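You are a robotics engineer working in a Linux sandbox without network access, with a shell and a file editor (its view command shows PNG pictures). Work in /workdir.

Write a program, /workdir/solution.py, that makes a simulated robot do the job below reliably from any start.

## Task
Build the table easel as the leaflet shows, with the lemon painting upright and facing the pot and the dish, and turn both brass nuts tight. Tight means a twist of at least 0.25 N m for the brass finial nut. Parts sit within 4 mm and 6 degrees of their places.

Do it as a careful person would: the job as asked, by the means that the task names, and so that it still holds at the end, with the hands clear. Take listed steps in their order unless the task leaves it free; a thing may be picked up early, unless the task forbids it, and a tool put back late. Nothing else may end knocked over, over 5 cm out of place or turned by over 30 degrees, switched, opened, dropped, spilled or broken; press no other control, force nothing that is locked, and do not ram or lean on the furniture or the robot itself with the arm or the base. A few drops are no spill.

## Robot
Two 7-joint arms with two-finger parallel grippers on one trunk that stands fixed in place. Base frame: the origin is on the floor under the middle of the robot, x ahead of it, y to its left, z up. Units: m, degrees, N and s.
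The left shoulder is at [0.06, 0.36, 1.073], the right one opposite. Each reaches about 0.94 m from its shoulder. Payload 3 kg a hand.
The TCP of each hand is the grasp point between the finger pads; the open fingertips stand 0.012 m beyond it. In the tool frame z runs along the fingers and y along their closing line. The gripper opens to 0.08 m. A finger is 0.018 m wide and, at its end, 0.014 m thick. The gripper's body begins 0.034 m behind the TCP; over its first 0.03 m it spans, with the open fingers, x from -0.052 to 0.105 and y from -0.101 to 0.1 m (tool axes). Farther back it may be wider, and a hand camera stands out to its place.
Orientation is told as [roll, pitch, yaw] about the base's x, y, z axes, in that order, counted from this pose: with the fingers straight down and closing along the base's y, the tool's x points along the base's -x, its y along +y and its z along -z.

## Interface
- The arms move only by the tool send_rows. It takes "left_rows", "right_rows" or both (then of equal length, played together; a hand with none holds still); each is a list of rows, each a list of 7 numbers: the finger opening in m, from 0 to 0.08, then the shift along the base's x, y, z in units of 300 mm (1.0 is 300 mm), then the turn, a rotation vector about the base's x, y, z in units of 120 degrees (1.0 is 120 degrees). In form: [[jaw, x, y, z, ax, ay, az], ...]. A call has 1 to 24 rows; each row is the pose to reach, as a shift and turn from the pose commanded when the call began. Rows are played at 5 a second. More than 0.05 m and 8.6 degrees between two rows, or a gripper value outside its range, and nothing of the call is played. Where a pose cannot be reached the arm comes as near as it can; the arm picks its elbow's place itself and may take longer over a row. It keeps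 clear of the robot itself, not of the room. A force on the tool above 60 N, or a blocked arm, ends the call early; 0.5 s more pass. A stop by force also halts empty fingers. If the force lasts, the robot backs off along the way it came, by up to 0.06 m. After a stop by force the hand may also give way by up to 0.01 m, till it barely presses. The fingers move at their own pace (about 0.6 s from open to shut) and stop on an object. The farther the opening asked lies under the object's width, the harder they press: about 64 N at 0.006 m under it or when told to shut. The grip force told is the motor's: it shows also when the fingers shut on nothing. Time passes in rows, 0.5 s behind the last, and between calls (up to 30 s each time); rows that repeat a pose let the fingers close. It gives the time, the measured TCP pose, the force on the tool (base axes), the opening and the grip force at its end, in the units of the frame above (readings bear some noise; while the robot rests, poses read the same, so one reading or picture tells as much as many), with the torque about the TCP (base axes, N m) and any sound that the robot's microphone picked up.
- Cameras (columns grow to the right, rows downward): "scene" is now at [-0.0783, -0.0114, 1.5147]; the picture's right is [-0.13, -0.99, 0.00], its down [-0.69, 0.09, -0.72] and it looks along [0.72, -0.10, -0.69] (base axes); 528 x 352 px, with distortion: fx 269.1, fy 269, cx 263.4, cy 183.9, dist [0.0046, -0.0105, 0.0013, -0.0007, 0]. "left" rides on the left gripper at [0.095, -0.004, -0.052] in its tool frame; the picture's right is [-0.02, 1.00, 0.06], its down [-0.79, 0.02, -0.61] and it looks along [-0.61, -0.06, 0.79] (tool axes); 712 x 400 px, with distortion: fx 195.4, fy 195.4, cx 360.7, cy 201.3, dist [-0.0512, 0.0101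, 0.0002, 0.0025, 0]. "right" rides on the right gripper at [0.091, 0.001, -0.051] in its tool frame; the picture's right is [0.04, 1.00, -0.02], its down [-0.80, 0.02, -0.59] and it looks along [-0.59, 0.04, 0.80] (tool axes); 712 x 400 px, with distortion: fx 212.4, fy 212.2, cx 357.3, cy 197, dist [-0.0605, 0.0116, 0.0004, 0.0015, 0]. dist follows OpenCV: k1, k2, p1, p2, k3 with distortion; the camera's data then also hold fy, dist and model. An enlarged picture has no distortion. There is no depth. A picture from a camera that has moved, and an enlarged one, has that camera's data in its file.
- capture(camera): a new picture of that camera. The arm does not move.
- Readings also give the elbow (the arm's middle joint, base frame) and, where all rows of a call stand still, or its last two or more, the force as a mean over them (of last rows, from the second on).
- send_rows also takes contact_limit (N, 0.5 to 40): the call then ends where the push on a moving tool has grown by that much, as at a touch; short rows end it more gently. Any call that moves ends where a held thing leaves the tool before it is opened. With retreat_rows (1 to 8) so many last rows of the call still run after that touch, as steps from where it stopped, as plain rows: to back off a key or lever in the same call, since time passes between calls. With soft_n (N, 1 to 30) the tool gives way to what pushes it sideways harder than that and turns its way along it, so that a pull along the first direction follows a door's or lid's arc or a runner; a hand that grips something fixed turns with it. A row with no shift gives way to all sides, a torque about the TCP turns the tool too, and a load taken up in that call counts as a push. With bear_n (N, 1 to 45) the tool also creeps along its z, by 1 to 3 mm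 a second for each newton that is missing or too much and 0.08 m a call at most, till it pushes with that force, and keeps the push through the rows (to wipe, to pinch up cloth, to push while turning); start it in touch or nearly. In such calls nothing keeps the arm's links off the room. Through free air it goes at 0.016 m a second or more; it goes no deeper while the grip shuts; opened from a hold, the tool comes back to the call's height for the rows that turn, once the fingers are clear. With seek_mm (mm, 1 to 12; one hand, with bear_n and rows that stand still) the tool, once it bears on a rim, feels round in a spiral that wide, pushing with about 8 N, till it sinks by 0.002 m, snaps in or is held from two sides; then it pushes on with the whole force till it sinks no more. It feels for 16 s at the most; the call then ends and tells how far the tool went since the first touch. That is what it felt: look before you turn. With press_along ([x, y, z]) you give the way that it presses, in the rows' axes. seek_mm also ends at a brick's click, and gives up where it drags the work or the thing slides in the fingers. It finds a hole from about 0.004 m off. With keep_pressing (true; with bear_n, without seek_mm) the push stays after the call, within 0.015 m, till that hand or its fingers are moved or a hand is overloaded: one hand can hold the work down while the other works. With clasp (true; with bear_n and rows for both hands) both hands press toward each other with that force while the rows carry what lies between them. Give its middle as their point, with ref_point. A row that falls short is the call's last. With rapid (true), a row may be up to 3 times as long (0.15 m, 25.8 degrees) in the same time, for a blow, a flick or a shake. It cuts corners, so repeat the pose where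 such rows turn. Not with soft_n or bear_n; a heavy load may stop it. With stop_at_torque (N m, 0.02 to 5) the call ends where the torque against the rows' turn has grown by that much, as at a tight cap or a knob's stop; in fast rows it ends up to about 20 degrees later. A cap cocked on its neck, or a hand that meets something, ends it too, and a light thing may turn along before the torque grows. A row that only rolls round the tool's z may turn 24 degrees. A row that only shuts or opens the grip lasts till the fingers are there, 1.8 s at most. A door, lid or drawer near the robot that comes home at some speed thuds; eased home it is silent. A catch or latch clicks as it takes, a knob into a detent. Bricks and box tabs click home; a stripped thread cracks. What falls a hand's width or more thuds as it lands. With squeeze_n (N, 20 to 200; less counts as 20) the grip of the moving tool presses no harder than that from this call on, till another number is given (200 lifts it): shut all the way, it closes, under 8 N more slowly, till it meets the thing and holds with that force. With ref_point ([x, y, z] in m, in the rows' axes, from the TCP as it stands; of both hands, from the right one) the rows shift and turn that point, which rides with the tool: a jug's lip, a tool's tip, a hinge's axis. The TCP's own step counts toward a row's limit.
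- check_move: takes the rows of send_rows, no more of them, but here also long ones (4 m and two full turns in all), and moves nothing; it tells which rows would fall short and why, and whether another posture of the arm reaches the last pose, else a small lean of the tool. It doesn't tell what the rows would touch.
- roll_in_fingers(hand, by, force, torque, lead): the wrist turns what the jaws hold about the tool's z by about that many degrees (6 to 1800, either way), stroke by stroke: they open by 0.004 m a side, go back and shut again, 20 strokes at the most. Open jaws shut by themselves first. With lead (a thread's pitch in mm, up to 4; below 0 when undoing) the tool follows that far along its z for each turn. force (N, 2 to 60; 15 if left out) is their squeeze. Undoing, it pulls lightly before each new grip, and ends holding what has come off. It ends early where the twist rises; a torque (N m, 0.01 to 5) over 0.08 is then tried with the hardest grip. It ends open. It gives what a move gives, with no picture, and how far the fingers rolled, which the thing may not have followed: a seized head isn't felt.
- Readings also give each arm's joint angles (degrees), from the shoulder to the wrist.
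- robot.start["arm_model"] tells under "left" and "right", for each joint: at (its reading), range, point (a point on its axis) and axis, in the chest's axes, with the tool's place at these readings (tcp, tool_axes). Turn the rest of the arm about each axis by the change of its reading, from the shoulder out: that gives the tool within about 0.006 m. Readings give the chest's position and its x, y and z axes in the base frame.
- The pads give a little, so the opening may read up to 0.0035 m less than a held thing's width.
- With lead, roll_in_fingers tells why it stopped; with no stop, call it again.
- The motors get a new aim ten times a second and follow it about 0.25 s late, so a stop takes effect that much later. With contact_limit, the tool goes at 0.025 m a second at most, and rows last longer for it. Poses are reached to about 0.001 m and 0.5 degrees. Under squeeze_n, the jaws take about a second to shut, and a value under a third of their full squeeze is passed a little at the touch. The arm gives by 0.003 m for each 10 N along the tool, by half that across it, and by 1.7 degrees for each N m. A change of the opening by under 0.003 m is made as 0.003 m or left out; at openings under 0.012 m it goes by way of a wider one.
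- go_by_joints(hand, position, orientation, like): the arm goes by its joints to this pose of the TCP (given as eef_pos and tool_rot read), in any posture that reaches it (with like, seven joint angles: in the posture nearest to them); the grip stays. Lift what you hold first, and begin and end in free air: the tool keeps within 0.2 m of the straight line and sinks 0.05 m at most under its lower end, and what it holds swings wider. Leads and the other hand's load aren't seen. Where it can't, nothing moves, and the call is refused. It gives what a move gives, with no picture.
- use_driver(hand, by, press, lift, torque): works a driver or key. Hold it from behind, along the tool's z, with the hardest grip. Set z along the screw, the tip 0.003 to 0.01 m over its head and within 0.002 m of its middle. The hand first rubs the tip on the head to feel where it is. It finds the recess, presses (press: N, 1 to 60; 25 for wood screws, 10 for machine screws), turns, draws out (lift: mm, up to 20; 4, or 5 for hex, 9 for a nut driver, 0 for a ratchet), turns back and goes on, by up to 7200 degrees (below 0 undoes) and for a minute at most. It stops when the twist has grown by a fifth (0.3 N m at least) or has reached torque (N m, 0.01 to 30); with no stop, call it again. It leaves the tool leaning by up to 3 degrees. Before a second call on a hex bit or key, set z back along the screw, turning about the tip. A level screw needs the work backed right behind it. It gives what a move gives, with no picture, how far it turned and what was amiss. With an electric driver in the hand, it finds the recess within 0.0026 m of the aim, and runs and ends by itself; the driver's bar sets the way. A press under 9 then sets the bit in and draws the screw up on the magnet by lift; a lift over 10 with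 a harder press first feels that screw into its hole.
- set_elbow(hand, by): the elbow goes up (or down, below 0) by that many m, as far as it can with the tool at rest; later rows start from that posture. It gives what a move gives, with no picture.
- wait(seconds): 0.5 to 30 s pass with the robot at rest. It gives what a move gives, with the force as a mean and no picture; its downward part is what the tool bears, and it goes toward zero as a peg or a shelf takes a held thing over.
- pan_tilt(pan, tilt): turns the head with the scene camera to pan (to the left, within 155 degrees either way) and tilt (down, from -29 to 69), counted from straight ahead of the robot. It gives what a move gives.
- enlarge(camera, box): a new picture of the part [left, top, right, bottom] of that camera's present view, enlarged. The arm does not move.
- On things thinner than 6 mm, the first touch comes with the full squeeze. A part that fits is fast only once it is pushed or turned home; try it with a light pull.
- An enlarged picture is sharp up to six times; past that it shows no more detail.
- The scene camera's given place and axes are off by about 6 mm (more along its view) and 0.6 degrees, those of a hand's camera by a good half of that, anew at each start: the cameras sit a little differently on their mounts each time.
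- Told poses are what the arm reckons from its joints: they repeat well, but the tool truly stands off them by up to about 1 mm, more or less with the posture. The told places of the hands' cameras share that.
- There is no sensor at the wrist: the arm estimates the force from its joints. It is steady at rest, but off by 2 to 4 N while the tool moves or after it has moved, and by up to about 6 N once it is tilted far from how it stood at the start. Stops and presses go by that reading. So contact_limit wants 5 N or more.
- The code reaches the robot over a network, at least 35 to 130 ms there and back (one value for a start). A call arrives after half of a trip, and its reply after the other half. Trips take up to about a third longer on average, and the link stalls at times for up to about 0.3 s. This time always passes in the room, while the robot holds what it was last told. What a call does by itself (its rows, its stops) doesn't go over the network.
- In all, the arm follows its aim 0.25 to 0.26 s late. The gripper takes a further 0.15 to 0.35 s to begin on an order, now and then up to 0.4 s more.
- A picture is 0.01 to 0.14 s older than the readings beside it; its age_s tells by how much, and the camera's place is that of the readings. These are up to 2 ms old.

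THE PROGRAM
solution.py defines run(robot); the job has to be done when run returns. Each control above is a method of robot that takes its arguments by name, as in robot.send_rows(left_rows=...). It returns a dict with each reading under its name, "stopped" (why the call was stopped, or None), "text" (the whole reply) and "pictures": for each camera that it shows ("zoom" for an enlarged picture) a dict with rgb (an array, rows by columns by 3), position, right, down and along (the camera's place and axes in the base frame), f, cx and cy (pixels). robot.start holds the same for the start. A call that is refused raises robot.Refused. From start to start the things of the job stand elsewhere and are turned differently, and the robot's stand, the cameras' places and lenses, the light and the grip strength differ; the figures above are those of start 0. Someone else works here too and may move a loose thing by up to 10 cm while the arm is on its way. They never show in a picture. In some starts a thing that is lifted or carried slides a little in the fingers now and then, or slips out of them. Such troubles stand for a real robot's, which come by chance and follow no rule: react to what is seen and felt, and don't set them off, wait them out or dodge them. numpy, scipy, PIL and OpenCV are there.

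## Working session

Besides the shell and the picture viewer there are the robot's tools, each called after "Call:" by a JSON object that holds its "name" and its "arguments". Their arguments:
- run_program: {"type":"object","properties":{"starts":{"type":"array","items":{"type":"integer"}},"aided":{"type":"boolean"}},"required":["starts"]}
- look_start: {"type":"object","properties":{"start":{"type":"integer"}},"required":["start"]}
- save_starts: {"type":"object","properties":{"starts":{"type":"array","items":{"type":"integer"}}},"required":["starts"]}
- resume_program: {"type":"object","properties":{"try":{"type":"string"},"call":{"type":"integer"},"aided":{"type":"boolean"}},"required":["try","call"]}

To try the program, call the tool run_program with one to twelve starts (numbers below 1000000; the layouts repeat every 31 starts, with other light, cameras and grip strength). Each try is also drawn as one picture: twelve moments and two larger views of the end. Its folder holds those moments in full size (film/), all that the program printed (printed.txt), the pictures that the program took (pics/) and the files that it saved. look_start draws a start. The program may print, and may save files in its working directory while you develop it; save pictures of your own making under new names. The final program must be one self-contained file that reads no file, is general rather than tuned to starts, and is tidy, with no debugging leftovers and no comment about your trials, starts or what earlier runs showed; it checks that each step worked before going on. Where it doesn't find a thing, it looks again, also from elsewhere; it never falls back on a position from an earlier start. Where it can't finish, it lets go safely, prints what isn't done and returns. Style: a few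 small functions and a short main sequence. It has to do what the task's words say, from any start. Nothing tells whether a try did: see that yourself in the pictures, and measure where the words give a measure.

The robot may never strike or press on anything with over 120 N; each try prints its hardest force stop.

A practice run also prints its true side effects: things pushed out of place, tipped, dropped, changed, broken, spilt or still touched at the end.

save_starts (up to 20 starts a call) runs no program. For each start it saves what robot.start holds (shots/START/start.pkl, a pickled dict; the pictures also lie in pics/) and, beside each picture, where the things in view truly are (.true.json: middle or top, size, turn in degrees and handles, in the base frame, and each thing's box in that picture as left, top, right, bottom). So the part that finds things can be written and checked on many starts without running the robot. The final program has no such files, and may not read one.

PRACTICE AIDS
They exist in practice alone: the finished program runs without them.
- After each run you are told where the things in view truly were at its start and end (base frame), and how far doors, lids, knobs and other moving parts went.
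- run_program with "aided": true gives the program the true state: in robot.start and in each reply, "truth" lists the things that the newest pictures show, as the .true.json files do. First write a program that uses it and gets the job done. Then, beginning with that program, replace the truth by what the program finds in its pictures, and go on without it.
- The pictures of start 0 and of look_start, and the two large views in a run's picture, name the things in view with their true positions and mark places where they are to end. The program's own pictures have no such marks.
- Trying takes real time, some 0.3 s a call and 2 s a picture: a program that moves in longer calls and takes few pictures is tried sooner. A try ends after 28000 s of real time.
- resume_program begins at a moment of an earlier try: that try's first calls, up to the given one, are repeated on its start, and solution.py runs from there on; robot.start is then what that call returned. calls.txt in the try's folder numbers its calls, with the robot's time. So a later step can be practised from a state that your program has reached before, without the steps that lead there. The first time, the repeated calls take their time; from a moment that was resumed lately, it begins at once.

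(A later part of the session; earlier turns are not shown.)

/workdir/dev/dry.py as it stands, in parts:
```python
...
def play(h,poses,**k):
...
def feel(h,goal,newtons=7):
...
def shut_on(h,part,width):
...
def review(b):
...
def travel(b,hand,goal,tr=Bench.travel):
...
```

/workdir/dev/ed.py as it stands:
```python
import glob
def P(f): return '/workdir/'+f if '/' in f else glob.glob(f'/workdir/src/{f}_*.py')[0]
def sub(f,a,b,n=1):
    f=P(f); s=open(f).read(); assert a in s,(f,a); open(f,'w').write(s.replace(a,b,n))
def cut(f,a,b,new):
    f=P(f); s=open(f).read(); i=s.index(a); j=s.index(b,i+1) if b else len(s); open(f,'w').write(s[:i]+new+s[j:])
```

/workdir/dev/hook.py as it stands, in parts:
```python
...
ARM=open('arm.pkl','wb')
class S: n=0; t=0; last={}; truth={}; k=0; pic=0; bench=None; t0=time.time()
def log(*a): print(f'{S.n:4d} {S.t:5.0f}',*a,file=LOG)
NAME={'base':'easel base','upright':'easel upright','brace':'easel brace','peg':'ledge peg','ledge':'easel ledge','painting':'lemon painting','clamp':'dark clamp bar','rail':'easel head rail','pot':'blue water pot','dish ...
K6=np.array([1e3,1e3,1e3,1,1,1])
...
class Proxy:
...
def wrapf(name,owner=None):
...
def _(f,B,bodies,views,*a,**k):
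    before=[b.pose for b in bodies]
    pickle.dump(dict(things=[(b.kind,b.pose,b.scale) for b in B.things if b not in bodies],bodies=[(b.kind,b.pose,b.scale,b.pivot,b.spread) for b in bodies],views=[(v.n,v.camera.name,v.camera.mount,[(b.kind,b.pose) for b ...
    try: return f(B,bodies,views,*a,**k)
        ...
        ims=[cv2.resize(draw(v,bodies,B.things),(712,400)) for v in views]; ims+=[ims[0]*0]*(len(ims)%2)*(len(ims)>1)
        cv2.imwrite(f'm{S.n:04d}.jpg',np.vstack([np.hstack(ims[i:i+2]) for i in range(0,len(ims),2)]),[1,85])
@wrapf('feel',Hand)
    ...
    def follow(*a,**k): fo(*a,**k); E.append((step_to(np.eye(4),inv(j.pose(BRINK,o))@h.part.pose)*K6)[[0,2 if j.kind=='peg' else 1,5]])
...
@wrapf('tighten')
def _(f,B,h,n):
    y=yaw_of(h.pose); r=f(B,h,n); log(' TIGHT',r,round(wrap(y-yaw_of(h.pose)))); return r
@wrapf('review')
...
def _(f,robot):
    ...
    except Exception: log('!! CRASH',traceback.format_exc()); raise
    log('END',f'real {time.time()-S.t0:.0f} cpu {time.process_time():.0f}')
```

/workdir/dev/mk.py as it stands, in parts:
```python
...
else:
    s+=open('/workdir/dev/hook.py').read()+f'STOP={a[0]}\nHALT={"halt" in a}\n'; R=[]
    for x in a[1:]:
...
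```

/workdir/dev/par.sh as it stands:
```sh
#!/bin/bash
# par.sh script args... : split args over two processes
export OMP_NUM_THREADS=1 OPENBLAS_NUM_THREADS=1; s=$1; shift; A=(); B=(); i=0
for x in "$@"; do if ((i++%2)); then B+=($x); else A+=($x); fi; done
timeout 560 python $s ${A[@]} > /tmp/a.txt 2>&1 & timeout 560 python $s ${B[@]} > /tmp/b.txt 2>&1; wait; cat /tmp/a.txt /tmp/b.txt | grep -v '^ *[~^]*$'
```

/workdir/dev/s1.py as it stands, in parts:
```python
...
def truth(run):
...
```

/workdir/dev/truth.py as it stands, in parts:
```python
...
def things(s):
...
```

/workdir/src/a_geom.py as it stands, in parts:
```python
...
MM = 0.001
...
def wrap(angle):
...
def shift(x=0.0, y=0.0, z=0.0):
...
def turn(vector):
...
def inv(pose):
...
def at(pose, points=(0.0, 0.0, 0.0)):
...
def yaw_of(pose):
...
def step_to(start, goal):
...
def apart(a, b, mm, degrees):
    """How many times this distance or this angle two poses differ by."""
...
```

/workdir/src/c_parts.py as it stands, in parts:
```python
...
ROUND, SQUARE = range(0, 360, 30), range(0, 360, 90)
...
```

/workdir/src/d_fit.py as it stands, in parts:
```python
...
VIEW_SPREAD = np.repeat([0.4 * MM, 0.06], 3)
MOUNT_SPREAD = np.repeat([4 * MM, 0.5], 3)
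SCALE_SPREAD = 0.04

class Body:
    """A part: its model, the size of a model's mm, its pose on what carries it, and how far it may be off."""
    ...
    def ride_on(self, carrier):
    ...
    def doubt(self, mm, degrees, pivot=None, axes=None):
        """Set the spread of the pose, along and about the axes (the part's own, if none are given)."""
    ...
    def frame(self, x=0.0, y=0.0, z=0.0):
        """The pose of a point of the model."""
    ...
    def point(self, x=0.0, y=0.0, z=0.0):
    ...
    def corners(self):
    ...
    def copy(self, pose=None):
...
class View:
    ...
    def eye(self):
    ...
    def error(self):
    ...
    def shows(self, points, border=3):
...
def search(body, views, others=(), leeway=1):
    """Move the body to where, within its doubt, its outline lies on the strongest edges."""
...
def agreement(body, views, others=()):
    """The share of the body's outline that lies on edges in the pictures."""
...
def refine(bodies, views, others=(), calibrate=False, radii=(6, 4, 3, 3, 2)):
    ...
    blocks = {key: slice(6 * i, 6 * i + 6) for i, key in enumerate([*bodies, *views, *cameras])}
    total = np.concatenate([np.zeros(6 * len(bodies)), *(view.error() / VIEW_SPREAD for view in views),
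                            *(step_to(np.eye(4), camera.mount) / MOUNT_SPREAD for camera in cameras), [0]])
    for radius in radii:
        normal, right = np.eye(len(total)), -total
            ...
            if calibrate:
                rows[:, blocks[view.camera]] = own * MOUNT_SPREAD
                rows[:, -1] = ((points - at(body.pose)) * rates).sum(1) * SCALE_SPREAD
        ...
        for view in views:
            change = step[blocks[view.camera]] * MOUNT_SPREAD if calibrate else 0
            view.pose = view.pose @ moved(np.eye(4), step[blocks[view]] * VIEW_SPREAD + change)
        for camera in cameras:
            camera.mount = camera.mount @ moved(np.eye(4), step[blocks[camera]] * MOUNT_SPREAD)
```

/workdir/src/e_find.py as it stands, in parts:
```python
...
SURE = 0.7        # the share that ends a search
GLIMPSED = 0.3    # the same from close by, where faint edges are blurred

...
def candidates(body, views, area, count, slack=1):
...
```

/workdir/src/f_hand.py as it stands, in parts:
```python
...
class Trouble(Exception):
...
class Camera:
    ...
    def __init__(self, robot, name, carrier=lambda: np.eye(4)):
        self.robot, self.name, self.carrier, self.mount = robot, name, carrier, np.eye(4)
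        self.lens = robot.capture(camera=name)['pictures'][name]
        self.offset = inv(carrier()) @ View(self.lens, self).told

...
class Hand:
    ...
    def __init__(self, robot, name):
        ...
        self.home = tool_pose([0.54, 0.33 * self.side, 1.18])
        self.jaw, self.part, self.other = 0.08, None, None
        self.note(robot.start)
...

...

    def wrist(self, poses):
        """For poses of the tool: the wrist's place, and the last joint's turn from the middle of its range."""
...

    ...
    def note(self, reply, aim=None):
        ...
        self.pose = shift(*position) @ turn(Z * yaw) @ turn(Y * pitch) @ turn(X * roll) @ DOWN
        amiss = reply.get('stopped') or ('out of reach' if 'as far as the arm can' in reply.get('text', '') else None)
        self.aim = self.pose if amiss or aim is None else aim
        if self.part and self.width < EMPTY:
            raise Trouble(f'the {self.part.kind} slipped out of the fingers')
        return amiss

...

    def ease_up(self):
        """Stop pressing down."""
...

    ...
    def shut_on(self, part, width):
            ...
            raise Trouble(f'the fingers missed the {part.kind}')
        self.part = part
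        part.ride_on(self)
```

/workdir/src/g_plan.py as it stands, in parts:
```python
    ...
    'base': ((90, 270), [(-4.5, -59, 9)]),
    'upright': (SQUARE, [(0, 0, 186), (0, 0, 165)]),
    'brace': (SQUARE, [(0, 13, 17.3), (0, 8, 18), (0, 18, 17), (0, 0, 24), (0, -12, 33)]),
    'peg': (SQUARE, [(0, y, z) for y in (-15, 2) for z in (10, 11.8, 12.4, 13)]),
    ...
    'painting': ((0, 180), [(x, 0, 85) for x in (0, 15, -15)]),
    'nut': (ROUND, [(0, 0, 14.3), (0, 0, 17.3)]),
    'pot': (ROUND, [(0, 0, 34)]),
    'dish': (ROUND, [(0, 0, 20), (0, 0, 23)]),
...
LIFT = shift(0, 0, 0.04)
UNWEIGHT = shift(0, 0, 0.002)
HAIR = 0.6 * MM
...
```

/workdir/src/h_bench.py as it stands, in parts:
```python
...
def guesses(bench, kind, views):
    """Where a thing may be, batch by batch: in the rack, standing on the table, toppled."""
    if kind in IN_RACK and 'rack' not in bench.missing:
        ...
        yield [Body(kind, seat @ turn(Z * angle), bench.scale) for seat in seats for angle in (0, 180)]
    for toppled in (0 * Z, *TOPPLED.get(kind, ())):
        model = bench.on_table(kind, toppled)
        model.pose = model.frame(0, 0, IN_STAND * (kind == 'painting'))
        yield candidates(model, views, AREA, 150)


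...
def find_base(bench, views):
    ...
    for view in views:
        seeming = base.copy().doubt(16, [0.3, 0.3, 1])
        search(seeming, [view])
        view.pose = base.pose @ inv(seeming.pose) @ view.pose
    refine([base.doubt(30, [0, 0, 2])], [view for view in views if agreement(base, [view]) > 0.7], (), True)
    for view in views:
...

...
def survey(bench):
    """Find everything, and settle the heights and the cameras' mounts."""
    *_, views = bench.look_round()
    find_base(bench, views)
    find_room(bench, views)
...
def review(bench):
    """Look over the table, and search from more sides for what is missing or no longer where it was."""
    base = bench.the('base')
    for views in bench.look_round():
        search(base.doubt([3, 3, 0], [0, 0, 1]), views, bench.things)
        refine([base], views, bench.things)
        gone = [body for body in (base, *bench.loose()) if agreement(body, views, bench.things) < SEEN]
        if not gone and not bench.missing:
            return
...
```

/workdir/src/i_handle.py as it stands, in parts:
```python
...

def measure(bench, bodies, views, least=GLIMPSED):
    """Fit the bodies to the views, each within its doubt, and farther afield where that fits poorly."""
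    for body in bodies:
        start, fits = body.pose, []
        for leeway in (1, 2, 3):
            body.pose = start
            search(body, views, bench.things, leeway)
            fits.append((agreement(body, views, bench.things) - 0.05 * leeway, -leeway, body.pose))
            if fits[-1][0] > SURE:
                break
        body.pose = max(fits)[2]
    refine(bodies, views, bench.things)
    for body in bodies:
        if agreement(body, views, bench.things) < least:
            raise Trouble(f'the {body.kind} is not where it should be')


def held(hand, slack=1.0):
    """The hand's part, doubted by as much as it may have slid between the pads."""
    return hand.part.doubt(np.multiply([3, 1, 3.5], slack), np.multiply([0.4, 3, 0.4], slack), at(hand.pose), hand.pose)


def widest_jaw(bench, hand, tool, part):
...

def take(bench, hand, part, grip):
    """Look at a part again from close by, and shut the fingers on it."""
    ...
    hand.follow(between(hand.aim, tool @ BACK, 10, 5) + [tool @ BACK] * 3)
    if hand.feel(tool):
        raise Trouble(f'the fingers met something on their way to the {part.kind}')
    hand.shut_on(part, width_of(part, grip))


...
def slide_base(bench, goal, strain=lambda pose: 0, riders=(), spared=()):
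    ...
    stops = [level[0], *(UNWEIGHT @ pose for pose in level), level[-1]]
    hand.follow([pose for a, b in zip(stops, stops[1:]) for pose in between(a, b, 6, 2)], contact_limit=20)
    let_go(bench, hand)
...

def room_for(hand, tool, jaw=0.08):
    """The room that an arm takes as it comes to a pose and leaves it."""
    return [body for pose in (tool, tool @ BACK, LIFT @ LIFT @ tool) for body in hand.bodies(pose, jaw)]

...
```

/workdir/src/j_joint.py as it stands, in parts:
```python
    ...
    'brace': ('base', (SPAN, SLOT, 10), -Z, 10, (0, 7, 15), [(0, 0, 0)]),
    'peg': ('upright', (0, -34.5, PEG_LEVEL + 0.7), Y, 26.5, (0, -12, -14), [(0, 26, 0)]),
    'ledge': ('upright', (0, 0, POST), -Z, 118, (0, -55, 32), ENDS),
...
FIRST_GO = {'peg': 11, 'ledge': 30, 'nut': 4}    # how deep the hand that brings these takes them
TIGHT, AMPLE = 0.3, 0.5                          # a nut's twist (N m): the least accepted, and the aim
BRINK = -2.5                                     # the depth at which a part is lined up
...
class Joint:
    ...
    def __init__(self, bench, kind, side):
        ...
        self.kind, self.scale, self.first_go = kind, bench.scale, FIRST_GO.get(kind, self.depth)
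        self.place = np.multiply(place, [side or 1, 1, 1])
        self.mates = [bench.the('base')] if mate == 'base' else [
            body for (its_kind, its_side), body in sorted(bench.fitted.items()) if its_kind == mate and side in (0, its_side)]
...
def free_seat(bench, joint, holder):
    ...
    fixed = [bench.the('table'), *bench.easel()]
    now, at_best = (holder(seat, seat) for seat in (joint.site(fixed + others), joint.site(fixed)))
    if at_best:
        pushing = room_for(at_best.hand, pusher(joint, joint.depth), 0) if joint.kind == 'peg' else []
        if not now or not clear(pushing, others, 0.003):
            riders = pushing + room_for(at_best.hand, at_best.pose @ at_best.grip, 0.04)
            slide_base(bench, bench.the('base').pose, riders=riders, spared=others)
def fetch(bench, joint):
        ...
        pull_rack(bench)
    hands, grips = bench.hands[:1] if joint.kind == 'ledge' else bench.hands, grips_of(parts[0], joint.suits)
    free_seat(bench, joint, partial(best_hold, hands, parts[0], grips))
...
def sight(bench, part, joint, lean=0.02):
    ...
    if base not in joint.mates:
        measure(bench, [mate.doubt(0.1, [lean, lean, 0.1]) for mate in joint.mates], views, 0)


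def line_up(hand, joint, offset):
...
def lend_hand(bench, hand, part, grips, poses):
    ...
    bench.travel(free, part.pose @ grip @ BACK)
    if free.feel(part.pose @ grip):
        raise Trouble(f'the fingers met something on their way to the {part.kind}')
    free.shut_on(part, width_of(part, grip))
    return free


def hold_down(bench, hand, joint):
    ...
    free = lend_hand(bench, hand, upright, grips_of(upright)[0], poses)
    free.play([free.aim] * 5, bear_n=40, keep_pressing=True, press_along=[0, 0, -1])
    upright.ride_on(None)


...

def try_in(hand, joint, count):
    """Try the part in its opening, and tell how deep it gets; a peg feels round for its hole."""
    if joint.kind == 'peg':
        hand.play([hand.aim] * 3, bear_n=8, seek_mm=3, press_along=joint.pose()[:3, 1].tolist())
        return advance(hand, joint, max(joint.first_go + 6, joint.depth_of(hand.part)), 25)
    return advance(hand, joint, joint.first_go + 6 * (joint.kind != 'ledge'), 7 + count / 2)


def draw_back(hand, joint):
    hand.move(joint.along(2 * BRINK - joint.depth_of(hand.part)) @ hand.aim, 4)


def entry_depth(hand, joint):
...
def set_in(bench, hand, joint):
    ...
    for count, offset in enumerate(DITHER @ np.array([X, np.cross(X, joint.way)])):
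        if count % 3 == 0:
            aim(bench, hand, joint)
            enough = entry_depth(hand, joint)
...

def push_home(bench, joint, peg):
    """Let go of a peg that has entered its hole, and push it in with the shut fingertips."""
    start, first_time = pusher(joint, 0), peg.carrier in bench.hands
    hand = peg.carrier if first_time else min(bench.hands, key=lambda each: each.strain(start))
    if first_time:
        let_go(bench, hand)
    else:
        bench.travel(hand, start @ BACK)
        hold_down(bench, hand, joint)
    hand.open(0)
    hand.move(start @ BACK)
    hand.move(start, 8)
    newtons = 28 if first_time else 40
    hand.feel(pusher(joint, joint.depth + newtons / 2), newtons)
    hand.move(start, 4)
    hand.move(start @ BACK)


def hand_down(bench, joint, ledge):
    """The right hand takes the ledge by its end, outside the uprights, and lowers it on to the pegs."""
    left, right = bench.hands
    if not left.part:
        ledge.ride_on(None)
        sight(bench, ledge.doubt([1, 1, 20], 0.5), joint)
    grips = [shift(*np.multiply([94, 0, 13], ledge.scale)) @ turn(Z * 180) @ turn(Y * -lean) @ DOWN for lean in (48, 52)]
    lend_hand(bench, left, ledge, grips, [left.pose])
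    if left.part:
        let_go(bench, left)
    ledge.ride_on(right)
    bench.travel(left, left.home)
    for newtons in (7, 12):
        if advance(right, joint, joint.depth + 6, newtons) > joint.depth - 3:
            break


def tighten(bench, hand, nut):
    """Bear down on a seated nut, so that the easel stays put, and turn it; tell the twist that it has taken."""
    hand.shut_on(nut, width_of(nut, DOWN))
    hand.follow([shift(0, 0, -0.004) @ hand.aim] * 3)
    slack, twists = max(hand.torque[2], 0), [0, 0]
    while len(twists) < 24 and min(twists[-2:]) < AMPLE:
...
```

```bash
cd /workdir; grep -h -B3 TIGHT runs/03*/log.txt | grep -E 'TIGHT|grip' | sed -E 's/ +/ /g' | cut -c1-120; ls runs | tail -22 | tr '\n' ' '; cut -c1-200 runs/038_start130/log.txt | sed -E 's/ +/ /g' | tail -32
```

```text
 543 1306 grip right nut 22.5/23.5 [-0.4 1. 14. ] [46.5 -0. 0.3 0. ] 64.0
 553 1318 TIGHT 0.54 28
 545 1134 grip right nut 20.5/22.1 [-0.6 0.7 13.8] [46.1 0.6 -0.1 0. ] 48.4
 571 1165 TIGHT 0.5 109
 594 1201 grip left nut 20.9/22.1 [ 0.5 -1.6 13.8] [-52.7 -0.3 0.1 0. ] 48.4
 598 1232 grip left nut 21.3/22.1 [ 0.2 -2.3 13.4] [-52.9 0.2 0. -0. ] 47.8
 608 1244 TIGHT 0.68 28
 631 1279 grip right nut 21.3/22.1 [-0.6 0.1 14.6] [60.8 0.2 0.3 -0. ] 48.1
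 635 1309 grip right nut 21.3/22.1 [-0.3 -0.1 14.4] [60.9 0. 0.1 -0. ] 47.5
 641 1317 TIGHT 0.71 8
 652 1335 grip right nut 21.3/22.1 [-0.7 0.1 14.2] [54.1 0.1 -0.1 0. ] 47.9
 656 1366 grip right nut 20.5/22.1 [-1.2 0.4 14.7] [53.9 0.2 0.1 -0. ] 47.7
 682 1397 TIGHT 0.55 109
 768 1584 grip right nut 21.4/22.7 [ 1. 0.2 14. ] [46.7 -0.5 0.1 0. ] 34.6
 794 1616 TIGHT 0.53 109
 842 1883 grip right nut 21.8/22.7 [ 1.5 -0.1 13.4] [45.7 -0.5 0.6 0. ] 34.9
 868 1916 TIGHT 0.45 110
028_start8 029_start8 030_start8 031_start8 032_start8 033_start8 034_start8 035_start8 036_start124 036_start125 036_start126 036_start127 036_start128 036_start129 036_start130 036_start131 037_start3 038_start130 039_start0 039_start1 039_start2 039_start3  2 0 [{'name': 'brass finial nut', 'centre': [0.843, -0.264, 0.753], 'size': [0.023, 0.022, 0.012], 'yaw': -94.0, 'tilt': 0, 'foot_top_z': [0.747, 0.76]}, {'name': 'brass finial nut', 'centre': 
 25 1605 open 0.03 0.08 0.0342 0.0 (87.0, -104.0)
 49 1637 shut 0.31 0.08 0.0218 35.0 (69.0, -104.0)
 74 1669 deeper 0.28 0.13 0.0218 34.9 (64.0, -104.0)
 99 1703 higher 0.28 0.09 0.0214 35.4 (60.0, -106.0)
 105 1713 fast [-0.18, -0.31, 0.29] (60.0, -106.0)
 108 1736 > roll_in_fingers fingers rolled: 136.0 | strokes: 3 | stopped: the twist at the wrist rose to the torque asked for
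 109 1736 (62.0, -105.0)
 132 1766 open 0.04 0.08 0.0355 0.2 (62.0, -105.0)
 144 1782 rev -0.21 0.17 0.0218 35.1 (67.0, -105.0)
```

```bash
cd /workdir/dev; cp -r ../src /tmp/src_039; python - <<'E'
from ed import *
# ---- calibration by the pads
sub('d','MOUNT_SPREAD = np.repeat([4 * MM, 0.5], 3)\n','')
sub('d',"""    total = np.concatenate([np.zeros(6 * len(bodies)), *(view.error() / VIEW_SPREAD for view in views),
                            *(step_to(np.eye(4), camera.mount) / MOUNT_SPREAD for camera in cameras), [0]])
""","""    total = np.zeros(6 * len(blocks) + 1)
    for view in views:
        total[blocks[view]] = view.error() / VIEW_SPREAD
""")
sub('d','own * MOUNT_SPREAD','own @ view.camera.spread')
sub('d','step[blocks[view.camera]] * MOUNT_SPREAD','view.camera.spread @ step[blocks[view.camera]]')
sub('d','step[blocks[camera]] * MOUNT_SPREAD','camera.spread @ step[blocks[camera]]')
open(P('d'),'a').write('''def register(view, body):
    """Correct the pose of a view by how far off, within its doubt, a body of known pose seems in it."""
    known = body.pose
    search(body, [view])
    refine([body], [view])
    view.pose, body.pose = known @ inv(body.pose) @ view.pose, known
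''')
sub('h',"""        seeming = base.copy().doubt(16, [0.3, 0.3, 1])
        search(seeming, [view])
        view.pose = base.pose @ inv(seeming.pose) @ view.pose
""","""        register(view, base.doubt(16, [0.3, 0.3, 1]))
""")
sub('f',"""        self.lens = robot""","""        self.spread = np.diag(np.repeat([4 * MM, 0.5], 3))
        self.lens = robot""")
sub('f','''    def wrist(self, poses):''','''    def seat_camera(self):
        """Learn how the camera sits from where it sees the open pads; that leaves only a turn about them in doubt."""
        pads, camera = Body('pads', self.pose @ DOWN, MM), self.camera
        view = camera.zoom([pads.point(0, y) for y in (-50, 50)], 0.025, ())
        for mm in (3, 5, 1):
            register(view, pads.doubt(mm, 0.1))
        if agreement(pads, [view]) > SURE:
            camera.mount = inv(view.told) @ view.pose
            camera.spread = np.diag(np.repeat([0.1 * MM, 0.5], 3))
            camera.spread[:3, 3:] = np.radians(0.5) * np.cross(np.eye(3), at(inv(view.pose), pads.point()))

    def wrist(self, poses):''')
sub('h',"""    *_, views = bench.look_round()
    find_base""","""    bench.go_home()
    for hand in bench.hands:
        hand.seat_camera()
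    *_, views = bench.look_round()
    find_base""")
E
python - <<'E'
import numpy as np
p=np.array([1.,2,3]); w=np.array([.3,-.2,.5]); print(np.cross(np.eye(3),p)@w, np.cross(p,w))
E
tail -12 ../src/d_fit.py; cat dry.py; cat st.py
```

```text
[ 1.6  0.4 -0.8] [ 1.6  0.4 -0.8]
            change = view.camera.spread @ step[blocks[view.camera]] if calibrate else 0
            view.pose = view.pose @ moved(np.eye(4), step[blocks[view]] * VIEW_SPREAD + change)
        for camera in cameras:
            camera.mount = camera.mount @ moved(np.eye(4), camera.spread @ step[blocks[camera]])


def register(view, body):
    """Correct the pose of a view by how far off, within its doubt, a body of known pose seems in it."""
    known = body.pose
    search(body, [view])
    refine([body], [view])
    view.pose, body.pose = known @ inv(body.pose) @ view.pose, known
import lib
from lib import *
from s1 import NAME
class R0:
    def __init__(s,st): s.start=st
    def capture(s,camera): return s.start
    def pan_tilt(s,**k): pass
CHECK=True; OUT=[]; ROWS=[0]
def play(h,poses,**k):
    p0=h.aim
    for p in poses:
        assert apart(p0,p,50,8.6)<1,(step_to(p0,p)); p0=p
        w,t=h.wrist(p)
        if np.linalg.norm(w-h.shoulder)>.715 or abs(t)>164: OUT.append('!reach'); break
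    if CHECK:
        hit={f'!{a.kind[:2]}-{o.kind}' for p in [*poses[::3],poses[-1]] for a in h.bodies(p,h.width)[2:] for o in B.besides(h.part) if not(h.part and o.carrier is h.part) and a.nears(o,0.001)}
        OUT.extend(x for x in hit if x not in OUT[-3:])
    ROWS[0]+=len(poses)+3; h.pose=h.aim=poses[-1]
    if not h.part: h.width=h.jaw
Hand.play=play
def swing(h,p): ROWS[0]+=7; h.pose=h.aim=p
Hand.swing=swing
lib.sight=lambda *a:None
def feel(h,goal,newtons=7):
    if h.part:
        low=h.part.copy(goal@inv(h.grip)).corners()[:,2].min()-B.level
        if low<0: h.play(between(h.aim,shift(0,0,-low)@goal,2,2)); return True
    h.play(between(h.aim,goal,2,2)); return False
Hand.feel=feel
def shut_on(h,part,width):
    h.jaw=0;h.width=width;h.part=part;part.ride_on(h); g=h.grip
    OUT.append(f"{h.name[0].upper()}{part.kind[:2]}{tilt_of(g@DOWN):.0f}")
Hand.shut_on=shut_on
Bench.look=lambda *a:None
lib.measure=lambda *a:None
def review(b):
    b.go_home()
lib.review=review
lib.FINISHES['nut']=lambda *a:None
lib.entry_depth=lambda h,j:0
def world(s):
    T=TT(s); sc=T['easel base'][0]['size'][0]/210; z=T['easel base'][0]['centre'][2]-13*sc; B=[Body('table',shift(.5,-.48,z),MM)]
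    for k,n in NAME.items():
        for t in T.get(n,[]):
            b=Body(k,upright_at(t['centre'],t['yaw']),sc); b.pose=b.frame(*-b.shape.middle); b.pose[2,3]=z+sc*{'base':26,'upright':5,'brace':30,'peg':4,'painting':4}.get(k,0); B.append(b)
    U=[b for b in B if b.kind=='upright']; d=U[0].point()-U[1].point(); d*=-np.sign(d[1]); p=(U[0].point()+U[1].point())/2; p[2]=z
    B.append(Body('rack',upright_at(p,np.degrees(np.arctan2(d[1],d[0])))@shift(0,-33*sc),sc))
    B.append(Body('stand',[b for b in B if b.kind=='painting'][0].frame(0,0,-4),sc))
    B[0].pose[1,3]=min(-.33,min(b.point()[1] for b in B[1:])-.075); B[0].pose[0,3]=min(.55,min(b.point()[0] for b in B[1:])-.045)
    B.append(Body('leaflet',B[0].frame(430,600)@turn(-Z*90),MM))
    return B,sc,z
def survey(b):
    global B; B=b; b.things,b.scale,b.level=world(S)
lib.survey=survey
po=lib.post_observer
def post(b,h,j,d):
    po(b,h,j,d); o=h.other
    if apart(o.aim,o.home,1,1)<1: OUT.append('(noobs)')
lib.post_observer=post
rt=lib.route
def why(hand,pose,obst,arm):
    bs=hand.bodies(pose,max(hand.width,hand.jaw))+([hand.part.copy(pose@inv(hand.grip))] if hand.part else [])
    return coordinates(hand,pose).round(2),float(hand.strain(pose)),[(a.kind,o.kind) for a in bs for o in [*obst,*arm] if a.nears(o,0)]
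def travel(b,hand,goal,tr=Bench.travel):
    try: tr(b,hand,goal)
    except Trouble: OUT.append(str([why(hand,p,b.besides(hand.part),hand.other.bodies()) for p in (hand.aim,shift(0,0,.025)@hand.aim,goal,shift(0,0,.05)@goal,shift(0,0,.1)@goal)])); raise
Bench.travel=travel
def attempt(b,step,*a):
    try:
        if step is not survey: review(b)
        step(b,*a)
        if step is lib.slide_base: p=b.the('base').pose; OUT.append(f'[{p[0,3]:.2f} {p[1,3]:.2f} {yaw_of(p):.0f}]')
    except Trouble as e: OUT.append(f'FAIL {step.__name__} {a if step is fit else ""} {e}'); raise StopIteration
lib.attempt=attempt
st=pickle.load(open(f'/workdir/shots/0/start.pkl','rb'))
if __name__=='__main__':
  for S in map(int,sys.argv[1:]):
    OUT.clear(); ROWS[0]=0; t0=time.time()
    try: lib.run(R0(st))
    except StopIteration: pass
    print(S,f'{time.time()-t0:.0f}s {ROWS[0]/5:.0f}',*OUT,flush=True)
import re,sys,glob,numpy as np,collections
np.set_printoptions(precision=1,suppress=True,linewidth=200)
V=lambda s:np.array(s.split(),float)
D=collections.defaultdict(list); N=collections.defaultdict(list); P=collections.defaultdict(list); G=collections.defaultdict(list)
for f in sorted(f for a in sys.argv[1:] for f in glob.glob(f'/workdir/runs/{a}_*/log.txt')):
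    L=open(f).read().split('\n'); n=0
    for i,l in enumerate(L):
        if ' == ' in l: n=0
        m=re.search(r'advance (\w+).* got (\S+)',l)
        if m: n+=1; got=float(m[2])
        m=re.search(r'SITS (\w+) \[(.*)\]',l)
        if m:
            p=next(x for x in L[i-1::-1] if '| '+m[1][:3] in x and '| bas' in x); a=V(re.search(r'\] a([\d,]+)',p)[1].replace(',',' '))
            D[m[1]].append([*V(m[2]),a.max()])
            if n: N[m[1]].append(n); G[m[1]].append(got)
            n=0
        m=re.search(r'grip (\w+) (\w+)',l)
        if m and 'meas' in L[i-2] and 'T[' in L[i-2] and m[2]!='upright': P[f.split('/')[3][-4:]+m[1][0]].append(V(re.search(r'T\[(.*?)\]',L[i-2])[1]))
for k,v in D.items():
    v=np.array(v); print(f'{k[:5]:5}',np.median(v[:,:3],0),'max',abs(v[:,:6]).max(0),'a',np.sort(v[:,6])[:4].astype(int),'got',np.percentile(G[k],[0,50,100]),'n',''.join(f'{x}' if x<10 else f'({x})' for x in N[k]))
print('pick err',*[f'{k}:{np.median(np.linalg.norm(np.array(v)[:,:2],axis=1)):.1f}' for k,v in P.items()])
```

```bash
cd /workdir/dev; python - <<'E'
from ed import *
# ---- measure
cut('i','def measure(','def held(','''def measure(bench, bodies, views, least=GLIMPSED):
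    """Fit the bodies to the views within their doubts; where that fits poorly, by one camera first or farther afield."""
    by_camera = [list(group) for _, group in itertools.groupby(views, lambda view: view.camera)]
    plans = [(views, 1), *((group, 1) for group in by_camera if group != views), (views, 2), (views, 3)]
    for body in bodies:
        movable = [body, *views]
        start, fits = [each.pose for each in movable], []
        for guides, leeway in plans:
            place(movable, start)
            search(body, guides, bench.things, leeway)
            refine([body], views, bench.things, radii=(6, 4, 3))
            fits.append((agreement(body, views, bench.things) - 0.04 * leeway, [each.pose for each in movable]))
            if fits[-1][0] > CRISP:
                break
        place(movable, max(fits, key=lambda each: each[0])[1])
    refine(bodies, views, bench.things, radii=(4, 3, 2))
    for body in bodies:
        if agreement(body, views, bench.things) < least:
            raise Trouble(f'the {body.kind} is not where it should be')


''')
sub('i','def measure(','''def place(things, poses):
    for thing, pose in zip(things, poses):
        thing.pose = pose


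def measure(''')
sub('e',"GLIMPSED = 0.3    # the same from close by, where faint edges are blurred","GLIMPSED = 0.3    # from close by, where faint edges are blurred: the share that has to show\nCRISP = 0.78      # and the share that ends a search")
# ---- grips
sub('g',"""    'upright': (SQUARE, [(0, 0, 186), (0, 0, 165)]),
    'brace': (SQUARE, [(0, 13, 17.3), (0, 8, 18), (0, 18, 17), (0, 0, 24), (0, -12, 33)]),""",
"""    'upright': (SQUARE, [(0, 0, 186), (0, 0, 165), (9, 0, 180), (-9, 0, 180), (0, 9, 180), (0, -9, 180)]),
    'brace': (SQUARE, [(0, 13, 17.3), (0, 8, 18), (0, 18, 17), (0, 6, 24), (0, -12, 33), (0, 0, 14), (11, 0, 11), (-11, 0, 11)]),""")
sub('g',"[(0, 0, 14.3), (0, 0, 17.3)]),\n    'pot'","[(0, 0, 14.3), (0, 0, 17.3), (6, 0, 17)]),\n    'pot'")
sub('g',"UNWEIGHT = shift(0, 0, 0.002)","UNWEIGHT = shift(0, 0, 0.0015)")
sub('i',"""    if hand.feel(tool):
        raise Trouble(f'the fingers met something on their way to the {part.kind}')
    hand.shut_on(part, width_of(part, grip))
""","""    close_in(hand, part, grip)
""")
sub('i','def take(','''def close_in(hand, part, grip):
    """Bring the open fingers round a part and shut them; where there is little to grip, go down to touch first."""
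    tool = part.pose @ grip
    if hand.feel(tool) and apart(hand.pose, tool, 3, 3) > 1:
        raise Trouble(f'the fingers met something on their way to the {part.kind}')
    if part.kind in ('base', 'peg'):
        hand.feel(shift(0, 0, -0.008) @ tool, 6)
        hand.ease_up()
    hand.shut_on(part, width_of(part, grip))


def take(''')
sub('j',"""    if free.feel(part.pose @ grip):
        raise Trouble(f'the fingers met something on their way to the {part.kind}')
    free.shut_on(part, width_of(part, grip))
    return free
""","""    close_in(free, part, grip)
    part.ride_on(None)
    return free
""")
sub('j',"""press_along=[0, 0, -1])
    upright.ride_on(None)
""","""press_along=[0, 0, -1])
""")
sub('i',"contact_limit=20)","contact_limit=25)")
# ---- slips, reach
sub('f',"""        amiss = reply.get('stopped') or ('out of reach' if 'as far as the arm can' in reply.get('text', '') else None)
        self.aim = self.pose if amiss or aim is None else aim
        if self.part and self.width < EMPTY:
            raise Trouble(f'the {self.part.kind} slipped out of the fingers')
""","""        aim = self.pose if aim is None else aim
        short = 'as far as the arm can' in reply.get('text', '') and apart(self.pose, aim, 3, 2) > 1
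        amiss = reply.get('stopped') or ('out of reach' if short else None)
        self.aim = self.pose if amiss else aim
        if self.part and self.width < max(self.span - 5 * MM, EMPTY):
            self.span = self.width
            raise Trouble(f'the {self.part.kind} slipped in the fingers')
""")
sub('f',"self.jaw, self.part, self.other = 0.08, None, None","self.jaw, self.part, self.span, self.other = 0.08, None, 0, None")
sub('f',"        self.part = part\n","        self.part, self.span = part, self.width\n")
# ---- room_for with way
sub('i','''def room_for(hand, tool, jaw=0.08):
    """The room that an arm takes as it comes to a pose and leaves it."""
    return [body for pose in (tool, tool @ BACK, LIFT @ LIFT @ tool) for body in hand.bodies(pose, jaw)]''',
'''def room_for(hand, tool, jaw=0.08, way=LIFT):
    """The room that an arm takes as it comes to a pose and leaves it."""
    return [body for pose in (tool, tool @ BACK, way @ tool, LIFT @ LIFT @ tool) for body in hand.bodies(pose, jaw)]''')
sub('j',"""    now, at_best = (holder(seat, seat) for seat in (joint.site(fixed + others), joint.site(fixed)))
""","""    seats = joint.site(fixed + others), joint.site(fixed)
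    now, at_best = map(holder, seats, seats)
""")
sub('j',"at_best.pose @ at_best.grip, 0.04)","at_best.pose @ at_best.grip, 0.04, seats[0].way)")
# ---- guesses
sub('h',"""    for toppled in (0 * Z, *TOPPLED.get(kind, ())):
        model = bench.on_table(kind, toppled)
        model.pose = model.frame(0, 0, IN_STAND * (kind == 'painting'))
        yield candidates(model, views, AREA, 150)
""","""    base = bench.the('base')
    for toppled in (0 * Z, *TOPPLED.get(kind, ())):
        model = bench.on_table(kind, toppled)
        yield candidates(model.copy(model.frame(0, 0, IN_STAND * (kind == 'painting'))), views, AREA, 150)
        yield candidates(model.copy(shift(0, 0, base.point()[2] - bench.level) @ model.pose), views, base.corners()[:, :2], 20)
""")
sub('h',"in the rack, standing on the table, toppled.","in the rack, then on the table or the base, standing or toppled.")
# ---- joints
sub('j',"PEG_LEVEL + 0.7","PEG_LEVEL + 0.3")
sub('j',"""        self.place = np.multiply(place, [side or 1, 1, 1])
""","""        self.side, self.place = side, np.multiply(place, [side or 1, 1, 1])
        only = {'peg': side < 0, 'ledge': 0, 'nut': side > 0}
        self.hands = [bench.hands[only[kind]]] if kind in only else bench.hands
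""")
sub('j',"hands, grips = bench.hands[:1] if joint.kind == 'ledge' else bench.hands, grips_of(parts[0], joint.suits)","hands, grips = joint.hands, grips_of(parts[0], joint.suits)")
sub('j',"""[lean, lean, 0.1]) for mate in joint.mates], views, 0)
""","""[lean, lean, 0.1]) for mate in joint.mates], views, 0)
    return views
""")
cut('j','def try_in(','def draw_back','''def try_in(hand, joint, count):
    """Try the part in its opening, and tell how deep it gets; a peg feels round for its hole."""
    if joint.kind != 'peg':
        return advance(hand, joint, joint.first_go + 6 * (joint.kind != 'ledge'), 7 + count / 2)
    hand.play([hand.aim] * 3, bear_n=8, seek_mm=3, press_along=joint.pose()[:3, 1].tolist())
    depth = joint.depth_of(hand.part)
    if depth < 3 or apart(hand.part.pose, joint.pose(depth), 2.7, 10) > 1:
        return 0
    return advance(hand, joint, max(joint.first_go + 8, depth), 22)


''')
sub('j',"        if count % 3 == 0:\n","        if count % 3 == 0 or joint.kind == 'peg':\n")
cut('j','def push_home(',None,'''def push_home(bench, joint, peg):
    """Let go of a peg that has entered its hole, and push it in with the shut fingertips; harder if it has stuck."""
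    hand, start = joint.hands[0], pusher(joint, 0)
    newtons = 30 if hand.part is peg else 40
    if hand.part is peg:
        let_go(bench, hand)
    else:
        bench.travel(hand, start @ BACK)
        hold_down(bench, hand, joint)
    hand.open(0)
    hand.move(start @ BACK)
    hand.move(start, 8)
    hand.feel(pusher(joint, joint.depth + 0.75 * newtons), newtons)
    hand.move(start, 4)
    hand.move(start @ BACK)


def take_ledge_end(bench, hand):
    """The free hand takes the ledge by the end on its side, outside the uprights."""
    ledge, end = bench.fitted['ledge', 0], shift(hand.side * 94 * bench.scale, 0, 13 * bench.scale)
    grips = [end @ turn(Z * 90 * (1 + hand.side)) @ turn(Y * -lean) @ DOWN for lean in (48, 52)]
    return lend_hand(bench, hand, ledge, grips, [hand.pose])


def hand_down(bench, joint, ledge):
    """The free hand takes the ledge over and lowers it on to the pegs."""
    hand = joint.hands[0]
    free = take_ledge_end(bench, hand)
    if hand.part:
        let_go(bench, hand)
    ledge.ride_on(free)
    bench.travel(hand, hand.home)
    for newtons in (7, 12):
        if advance(free, joint, joint.depth + 6, newtons) > joint.depth - 3:
            break


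def tighten(hand, nut, heading):
    """Grip a seated nut at this heading and turn it till the twist is ample or the pads slip; tell the twist."""
    hand.open(0.034)
    hand.follow(stretch(coordinates(hand, hand.aim), np.r_[at(hand.aim), heading, 0, 0, 0], 5))
    slack = np.mean([hand.rest()[2] for _ in range(12)])
    hand.shut_on(nut, width_of(nut, DOWN))
    twists = [0, 0, 0]
    while len(twists) < 24 and np.mean(twists[-3:]) < AMPLE:
        hand.follow([hand.aim @ turn(Z * 5)])
        twists.append(hand.torque[2] - slack)
    hand.follow([hand.pose] * 2)
    return np.mean(twists[-3:] if len(twists) < 24 else twists[-14:])


def screw_tight(bench, joint, nut):
    """Run a nut down its stud and tighten it, while the free hand keeps the easel from turning."""
    hand = joint.hands[0]
    if not hand.part:
        site = Site(nut.pose, bench.besides(nut, *joint.mates))
        hold = best_hold([hand], nut, grips_of(nut, joint.suits), site, site)
        if not hold:
            raise Trouble('no hand can take the nut on its stud')
        take(bench, hand, nut, hold.grip)
    heading = coordinates(hand, hand.aim)[3]
    take_ledge_end(bench, hand)
    for _ in range(4):
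        if hand.note(hand.robot.roll_in_fingers(hand=hand.name, by=1800, force=15, lead=1.0)):
            break
    twists = [tighten(hand, nut, heading)]
    while twists[-1] < AMPLE and len(twists) < 3:
        twists.append(tighten(hand, nut, heading))
    if max(twists) < TIGHT:
        raise Trouble('a nut does not get tight')


FINISHES = {'peg': push_home, 'ledge': hand_down, 'nut': screw_tight}


def shows_up(bench, part, joint, play=0):
    """Whether the cameras show the part about its place, or up to so many mm short of it."""
    part.ride_on(None)
    part.pose = joint.pose(joint.depth - play / 2)
    with suppress(Trouble):
        views = sight(bench, part.doubt(1.5 + abs(joint.way) * play / 3, 0.7), joint)
        return (max(agreement(part, [view], bench.things) for view in views) > SEEN
                and apart(part.pose, joint.pose(joint.depth_of(part)), 3 + bool(play), 5) < 1)
    return False


def fit(bench, kind, side):
    """Fetch a part, join it to the easel, and see that it sits in its place; after a mishap, go on from there."""
    joint, part = Joint(bench, kind, side), bench.fitted.get((kind, side))
    begun = part and shows_up(bench, part, joint, joint.depth - joint.first_go + 3)
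    if part and not begun:
        bench.lose(part)
        review(bench)
    if not begun:
        hand = fetch(bench, joint)
        set_in(bench, hand, joint)
        part = bench.fitted[kind, side] = hand.part
    if kind in FINISHES:
        FINISHES[kind](bench, joint, part)
    for hand in bench.hands:
        if hand.part:
            let_go(bench, hand)
    if not (shows_up(bench, part, joint) and -2.5 < joint.depth_of(part) - joint.depth < 5):
        if begun and kind not in FINISHES:
            del bench.fitted[kind, side]
        raise Trouble(f'the {kind} does not sit in its place')
    square_up(bench)
''')
sub('j',"TIGHT, AMPLE = 0.3, 0.5 ","TIGHT, AMPLE = 0.25, 0.5")
sub('f','''    def ease_up(self):''','''    def rest(self):
        """Stand still for a moment; tell the torque on the tool."""
        self.play([self.aim])
        return self.torque

    def ease_up(self):''')
# ---- harness
sub('dev/hook.py',"""def _(f,B,h,n):
    y=yaw_of(h.pose); r=f(B,h,n); log(' TIGHT',r,round(wrap(y-yaw_of(h.pose)))); return r""","""def _(f,h,n,y):
    r=f(h,n,y); h.camera.zoom(at(h.pose),.03,()); T=S.truth.get(NAME['nut']); t=T and min(T,key=lambda t:np.linalg.norm(at(h.pose)-t['centre']))
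    log(' TIGHT',round(r,2),round(y-coordinates(h,h.pose)[3]),t and t['yaw']); return r
@wrapf('seat_camera',Hand)
def _(f,h): f(h); log(' seat',h.name,step_to(np.eye(4),h.camera.mount)*K6)""")
sub('dev/hook.py',"""    pickle.dump(dict(things=[(b.kind,b.pose,b.scale) for b in B.things if b not in bodies],""","""    tag=f'm{S.n:04d}'+'b'*(S.tag==S.n); S.tag=S.n
    pickle.dump(dict(riders=[b.carrier is B.things[0] for b in B.things if b not in bodies],truth=S.truth,hands=[h.pose for h in B.hands],things=[(b.kind,b.pose,b.scale) for b in B.things if b not in bodies],""")
sub('dev/hook.py',"open(f'm{S.n:04d}.pkl','wb')","open(tag+'.pkl','wb')")
sub('dev/hook.py',"cv2.imwrite(f'm{S.n:04d}.jpg'","cv2.imwrite(tag+'.jpg'")
sub('dev/hook.py',"class S: n=0;","class S: tag=0; elb=0; n=0;")
sub('dev/hook.py',"            N={}\n","            N={}; S.elb=max(S.elb,S.last['left_elbow'][1])\n")
sub('dev/hook.py',"log('END',f'real","log('END',f'elb {S.elb} real")
sub('dev/dry.py',"lib.sight=lambda *a:None","lib.sight=lambda *a:None\ndef shows(b,p,j,play=0): p.ride_on(None); p.pose=j.pose(j.depth); return True\nlib.shows_up=shows")
sub('dev/dry.py',"lib.FINISHES['nut']=lambda *a:None","lib.FINISHES['nut']=lambda b,j,n:take_ledge_end(b,j.hands[0])\nti=lib.try_in\nlib.try_in=lambda h,j,c:advance(h,j,17,22) if j.kind=='peg' else ti(h,j,c)")
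sub('dev/dry.py',"def feel(h,goal,newtons=7):\n","def feel(h,goal,newtons=7):\n    if newtons==6: h.play([shift(0,0,-.0015)@h.aim]); return True\n")
E
time ./par.sh dry.py $(seq 0 15) | cut -c1-330
```

```text
Traceback (most recent call last):
  File "/workdir/dev/dry.py", line 84, in <module>
    try: lib.run(R0(st))
  File "/workdir/src/k_main.py", line 51, in run
    attempt(bench, slide_base, *stance)
  File "/workdir/dev/dry.py", line 75, in attempt
    if step is not survey: review(b)
  File "/workdir/dev/dry.py", line 40, in review
    b.go_home()
  File "/workdir/src/h_bench.py", line 60, in go_home
    self.travel(hand, hand.home)
  File "/workdir/dev/dry.py", line 70, in travel
    try: tr(b,hand,goal)
  File "/workdir/src/h_bench.py", line 52, in travel
    hand.follow(legs[0])
  File "/workdir/src/f_hand.py", line 145, in follow
    amiss = self.play(poses, **options)
  File "/workdir/dev/dry.py", line 16, in play
    hit={f'!{a.kind[:2]}-{o.kind}' for p in [*poses[::3],poses[-1]] for a in h.bodies(p,h.width)[2:] for o in B.besides(h.part) if not(h.part and o.carrier is h.part) and a.nears(o,0.001)}
IndexError: list index out of range
Traceback (most recent call last):
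  File "/workdir/dev/dry.py", line 84, in <module>
    try: lib.run(R0(st))
  File "/workdir/src/k_main.py", line 51, in run
    attempt(bench, slide_base, *stance)
  File "/workdir/dev/dry.py", line 75, in attempt
    if step is not survey: review(b)
  File "/workdir/dev/dry.py", line 40, in review
    b.go_home()
  File "/workdir/src/h_bench.py", line 60, in go_home
    self.travel(hand, hand.home)
  File "/workdir/dev/dry.py", line 70, in travel
    try: tr(b,hand,goal)
  File "/workdir/src/h_bench.py", line 52, in travel
    hand.follow(legs[0])
  File "/workdir/src/f_hand.py", line 145, in follow
    amiss = self.play(poses, **options)
  File "/workdir/dev/dry.py", line 16, in play
    hit={f'!{a.kind[:2]}-{o.kind}' for p in [*poses[::3],poses[-1]] for a in h.bodies(p,h.width)[2:] for o in B.besides(h.part) if not(h.part and o.carrier is h.part) and a.nears(o,0.001)}
IndexError: list index out of range
real	0m0.470s
user	0m0.772s
sys	0m0.045s
```

```bash
cd /workdir/dev; sed -i 's/^    p0=h.aim$/    p0=h.aim\n    if not len(poses): return/' dry.py; time ./par.sh dry.py $(seq 0 15) | sed 's/!gr-upright //g' | cut -c1-330
```

```text
0 29s 1042 Rpe0 Rnu0 Lba10 [0.62 -0.06 -143] Rup15 Rup25 Rbr5 Rbr25 Rbr10 Rbr30 Lba0 [0.64 -0.02 -103] Rpe0 Rpe40 Lup5 Lpe40 Rup5 Lle10 Rle52 Lpa0 Lba5 Lcl15 Lra5 Rnu0 Lnu0 FAIL fit ('nut', -1) the right hand cannot hold the ledge
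2 29s 932 Rpe0 Lba0 [0.62 -0.06 -143] Rup25 Rup25 Rbr5 Rbr20 Rbr10 Rbr30 Lba0 [0.64 -0.02 -103] Rpe35 Lup10 Rpe0 Lpe40 Rup5 Lle0 Rle52 Lpa0 Lcl15 Lra0 Lnu0 FAIL fit ('nut', -1) the right hand cannot hold the ledge
4 31s 909 Rpe0 Rnu0 Lba0 [0.61 -0.04 -143] Rup0 Rup0 Rbr20 Rbr15 Rbr25 Lba0 [0.64 -0.02 -103] Rpe30 Lup15 Rpe0 Lpe35 Rup10 Lle10 Rle52 Lpa0 Lcl0 Lra0 Rnu0 Lnu0 FAIL fit ('nut', -1) the right hand cannot hold the ledge
6 52s 1017 Lpe0 Rpe0 Rdi0 Lba0 [0.62 -0.06 -143] Rup20 Rup25 Rbr10 Rbr20 Rbr5 Rbr30 !gr-pot Lba0 [0.64 -0.02 -103] Rpe35 Lup10 Rpe0 Lpe35 Rup10 Lle5 Rle48 Lpa0 Lcl0 Lra0 Rnu5 Lnu0 FAIL fit ('nut', -1) the right hand cannot hold the ledge
8 26s 953 Rnu0 Lba0 [0.62 -0.05 -143] Rup0 Rup0 Rbr20 Rbr25 Lba0 [0.64 -0.02 -103] Rpe0 Rpe35 Lup5 Rpe0 Lpe35 Rup5 Lba0 Lle0 Rle52 Lpa0 Lcl10 Lra10 Rnu5 Lnu0 FAIL fit ('nut', -1) the right hand cannot hold the ledge
10 29s 550 Rpe0 Rpe0 Rnu0 Lba0 [0.62 -0.06 -143] Rpo5 Rbr40 Rup30 Rup35 Rbr15 Rbr25 Lba0 Rbr25 Rbr25 Lba0 [0.64 -0.02 -103] Lpe35 [(array([   0.57,    0.13,    0.79, -120.  ,   30.31,  -17.5 ,    0.  ]), 1.5548205989467776, []), (array([   0.57,    0.13,    0.81, -120.  ,   30.31,  -17.5 ,    0.  ]), 1.5584744937664403, []), (ar
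12 51s 1038 Rpe0 Rpe0 Rnu0 Rnu0 Lba5 [0.60 -0.04 -143] Rup10 Rup15 Rbr5 Rbr20 Rbr5 Rbr30 Rpe15 Lba0 [0.64 -0.02 -103] Rpe30 Lup15 Rpe0 Lpe30 Rup15 Lle0 Rle52 Lpa0 Lcl0 Lra0 Rnu5 Lnu0 FAIL fit ('nut', -1) the right hand cannot hold the ledge
14 51s 969 Rpe0 Rpe0 Rnu0 Lba0 [0.59 -0.04 -135] Rup10 Rup20 Rbr5 Rbr15 Rbr5 Rbr45 Lba0 [0.64 -0.02 -103] Rpe5 Rpe30 Lup15 Rpe0 Lpe30 Rup15 Lle0 Rle52 Lpa0 Lcl0 Lra0 [(array([ 0.54,  0.33,  1.18,  0.  ,  0.  , -0.  ,  0.  ]), 0.04644083593749336, []), (array([ 0.54,  0.33,  1.2 ,  0.  ,  0.  , -0.  ,  0.  ]), 0.04644083593749336
1 32s 980 Rpe0 Rnu0 Lba0 [0.62 -0.06 -143] Rup0 Rup5 Rbr10 Rbr20 Rbr0 Rbr30 Lnu0 Lba0 [0.64 -0.02 -103] Rpe30 Lup15 Rpe0 Lpe35 Rup10 Lle5 Rle52 Lpa0 Lcl25 Lra0 Lnu0 FAIL fit ('nut', -1) the right hand cannot hold the ledge
3 29s 1007 Lpe0 Rnu0 Rnu0 Lba0 [0.62 -0.06 -143] Rup30 Rup30 Rbr15 Rbr25 Lba0 Rbr10 Rbr30 Lba0 [0.64 -0.02 -103] Rpe40 Lup5 Lpe0 Lpe35 Rup10 Lle0 Rle52 Lpa5 Lcl0 Lra0 Lnu0 FAIL fit ('nut', -1) the right hand cannot hold the ledge
5 45s 968 Rpe25 Lba0 [0.60 0.07 -151] Rup5 Rup10 Lbr5 Rbr20 Rbr0 Rbr25 Lba0 [0.61 0.05 -103] Rpe30 Lup15 Rpe0 Lpe35 Rup10 Lle0 Rle52 Lpa0 Lcl0 Lra0 Lnu5 Lnu0 FAIL fit ('nut', -1) the right hand cannot hold the ledge
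7 40s 654 Rpe0 Rdi0 Rnu0 Lba5 [0.62 -0.06 -143] Rup10 Rup15 Rbr5 Rbr25 Rbr0 Rbr30 Lba0 [0.64 -0.02 -103] Rpe0 Rpe30 Lup15 Rpe5 Lpe30 [(array([  0.63,  -0.19,   0.79,  30.  ,  15.  , -25.98,   0.  ]), 3.936697557541402, []), (array([  0.63,  -0.19,   0.81,  30.  ,  15.  , -25.98,   0.  ]), 3.76676967577661, []), (array([  0.59,  
9 26s 916 Rnu0 Lba5 [0.62 -0.06 -143] Rup0 Rup5 Rbr15 Rbr0 Rbr30 Rnu5 Lba0 [0.64 -0.02 -103] Rpe0 Rpe30 Lup15 Rpe0 Lpe35 Rup10 Lle15 Rle48 Lpa0 Lcl0 Lra0 Lnu0 FAIL fit ('nut', -1) the right hand cannot hold the ledge
11 26s 521 Rpe0 Rnu0 Lba0 [0.62 -0.05 -143] Rup15 Rup15 Rbr10 Rbr20 Rbr10 Rbr25 Lba0 [0.64 -0.02 -103] Rpe30 Lup15 [(array([ 0.54,  0.33,  1.18,  0.  ,  0.  , -0.  ,  0.  ]), 0.04644083593749336, []), (array([ 0.54,  0.33,  1.2 ,  0.  ,  0.  , -0.  ,  0.  ]), 0.04644083593749336, []), (array([   0.58,   -0.25,    0.8 , -106.  , 
13 31s 969 Rnu0 Lba10 [0.62 -0.05 -143] Rup20 Rup20 Rbr5 Rbr20 Rbr5 Rbr30 Lba0 [0.64 -0.02 -103] Rpe30 Lup15 Lpe35 Rup10 Lle10 Rle52 Lpa0 Lba5 Lcl5 Lra5 Rnu0 Lnu0 FAIL fit ('nut', -1) the right hand cannot hold the ledge
15 23s 805 Rpe0 Lba0 [0.62 -0.05 -143] Rup0 Rup0 Rbr20 Rbr25 Lba0 [0.64 -0.02 -103] Rpe30 Lup15 Rpe10 Lpe30 Rup20 Lle10 Rle48 Lpa0 Lcl5 Lra0 [(array([ 0.54,  0.33,  1.18,  0.  ,  0.  , -0.  ,  0.  ]), 0.04644083593749336, []), (array([ 0.54,  0.33,  1.2 ,  0.  ,  0.  , -0.  ,  0.  ]), 0.04644083593749336, []), (array([  0.53,  -
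real	4m58.040s
user	9m6.322s
sys	0m0.158s
```

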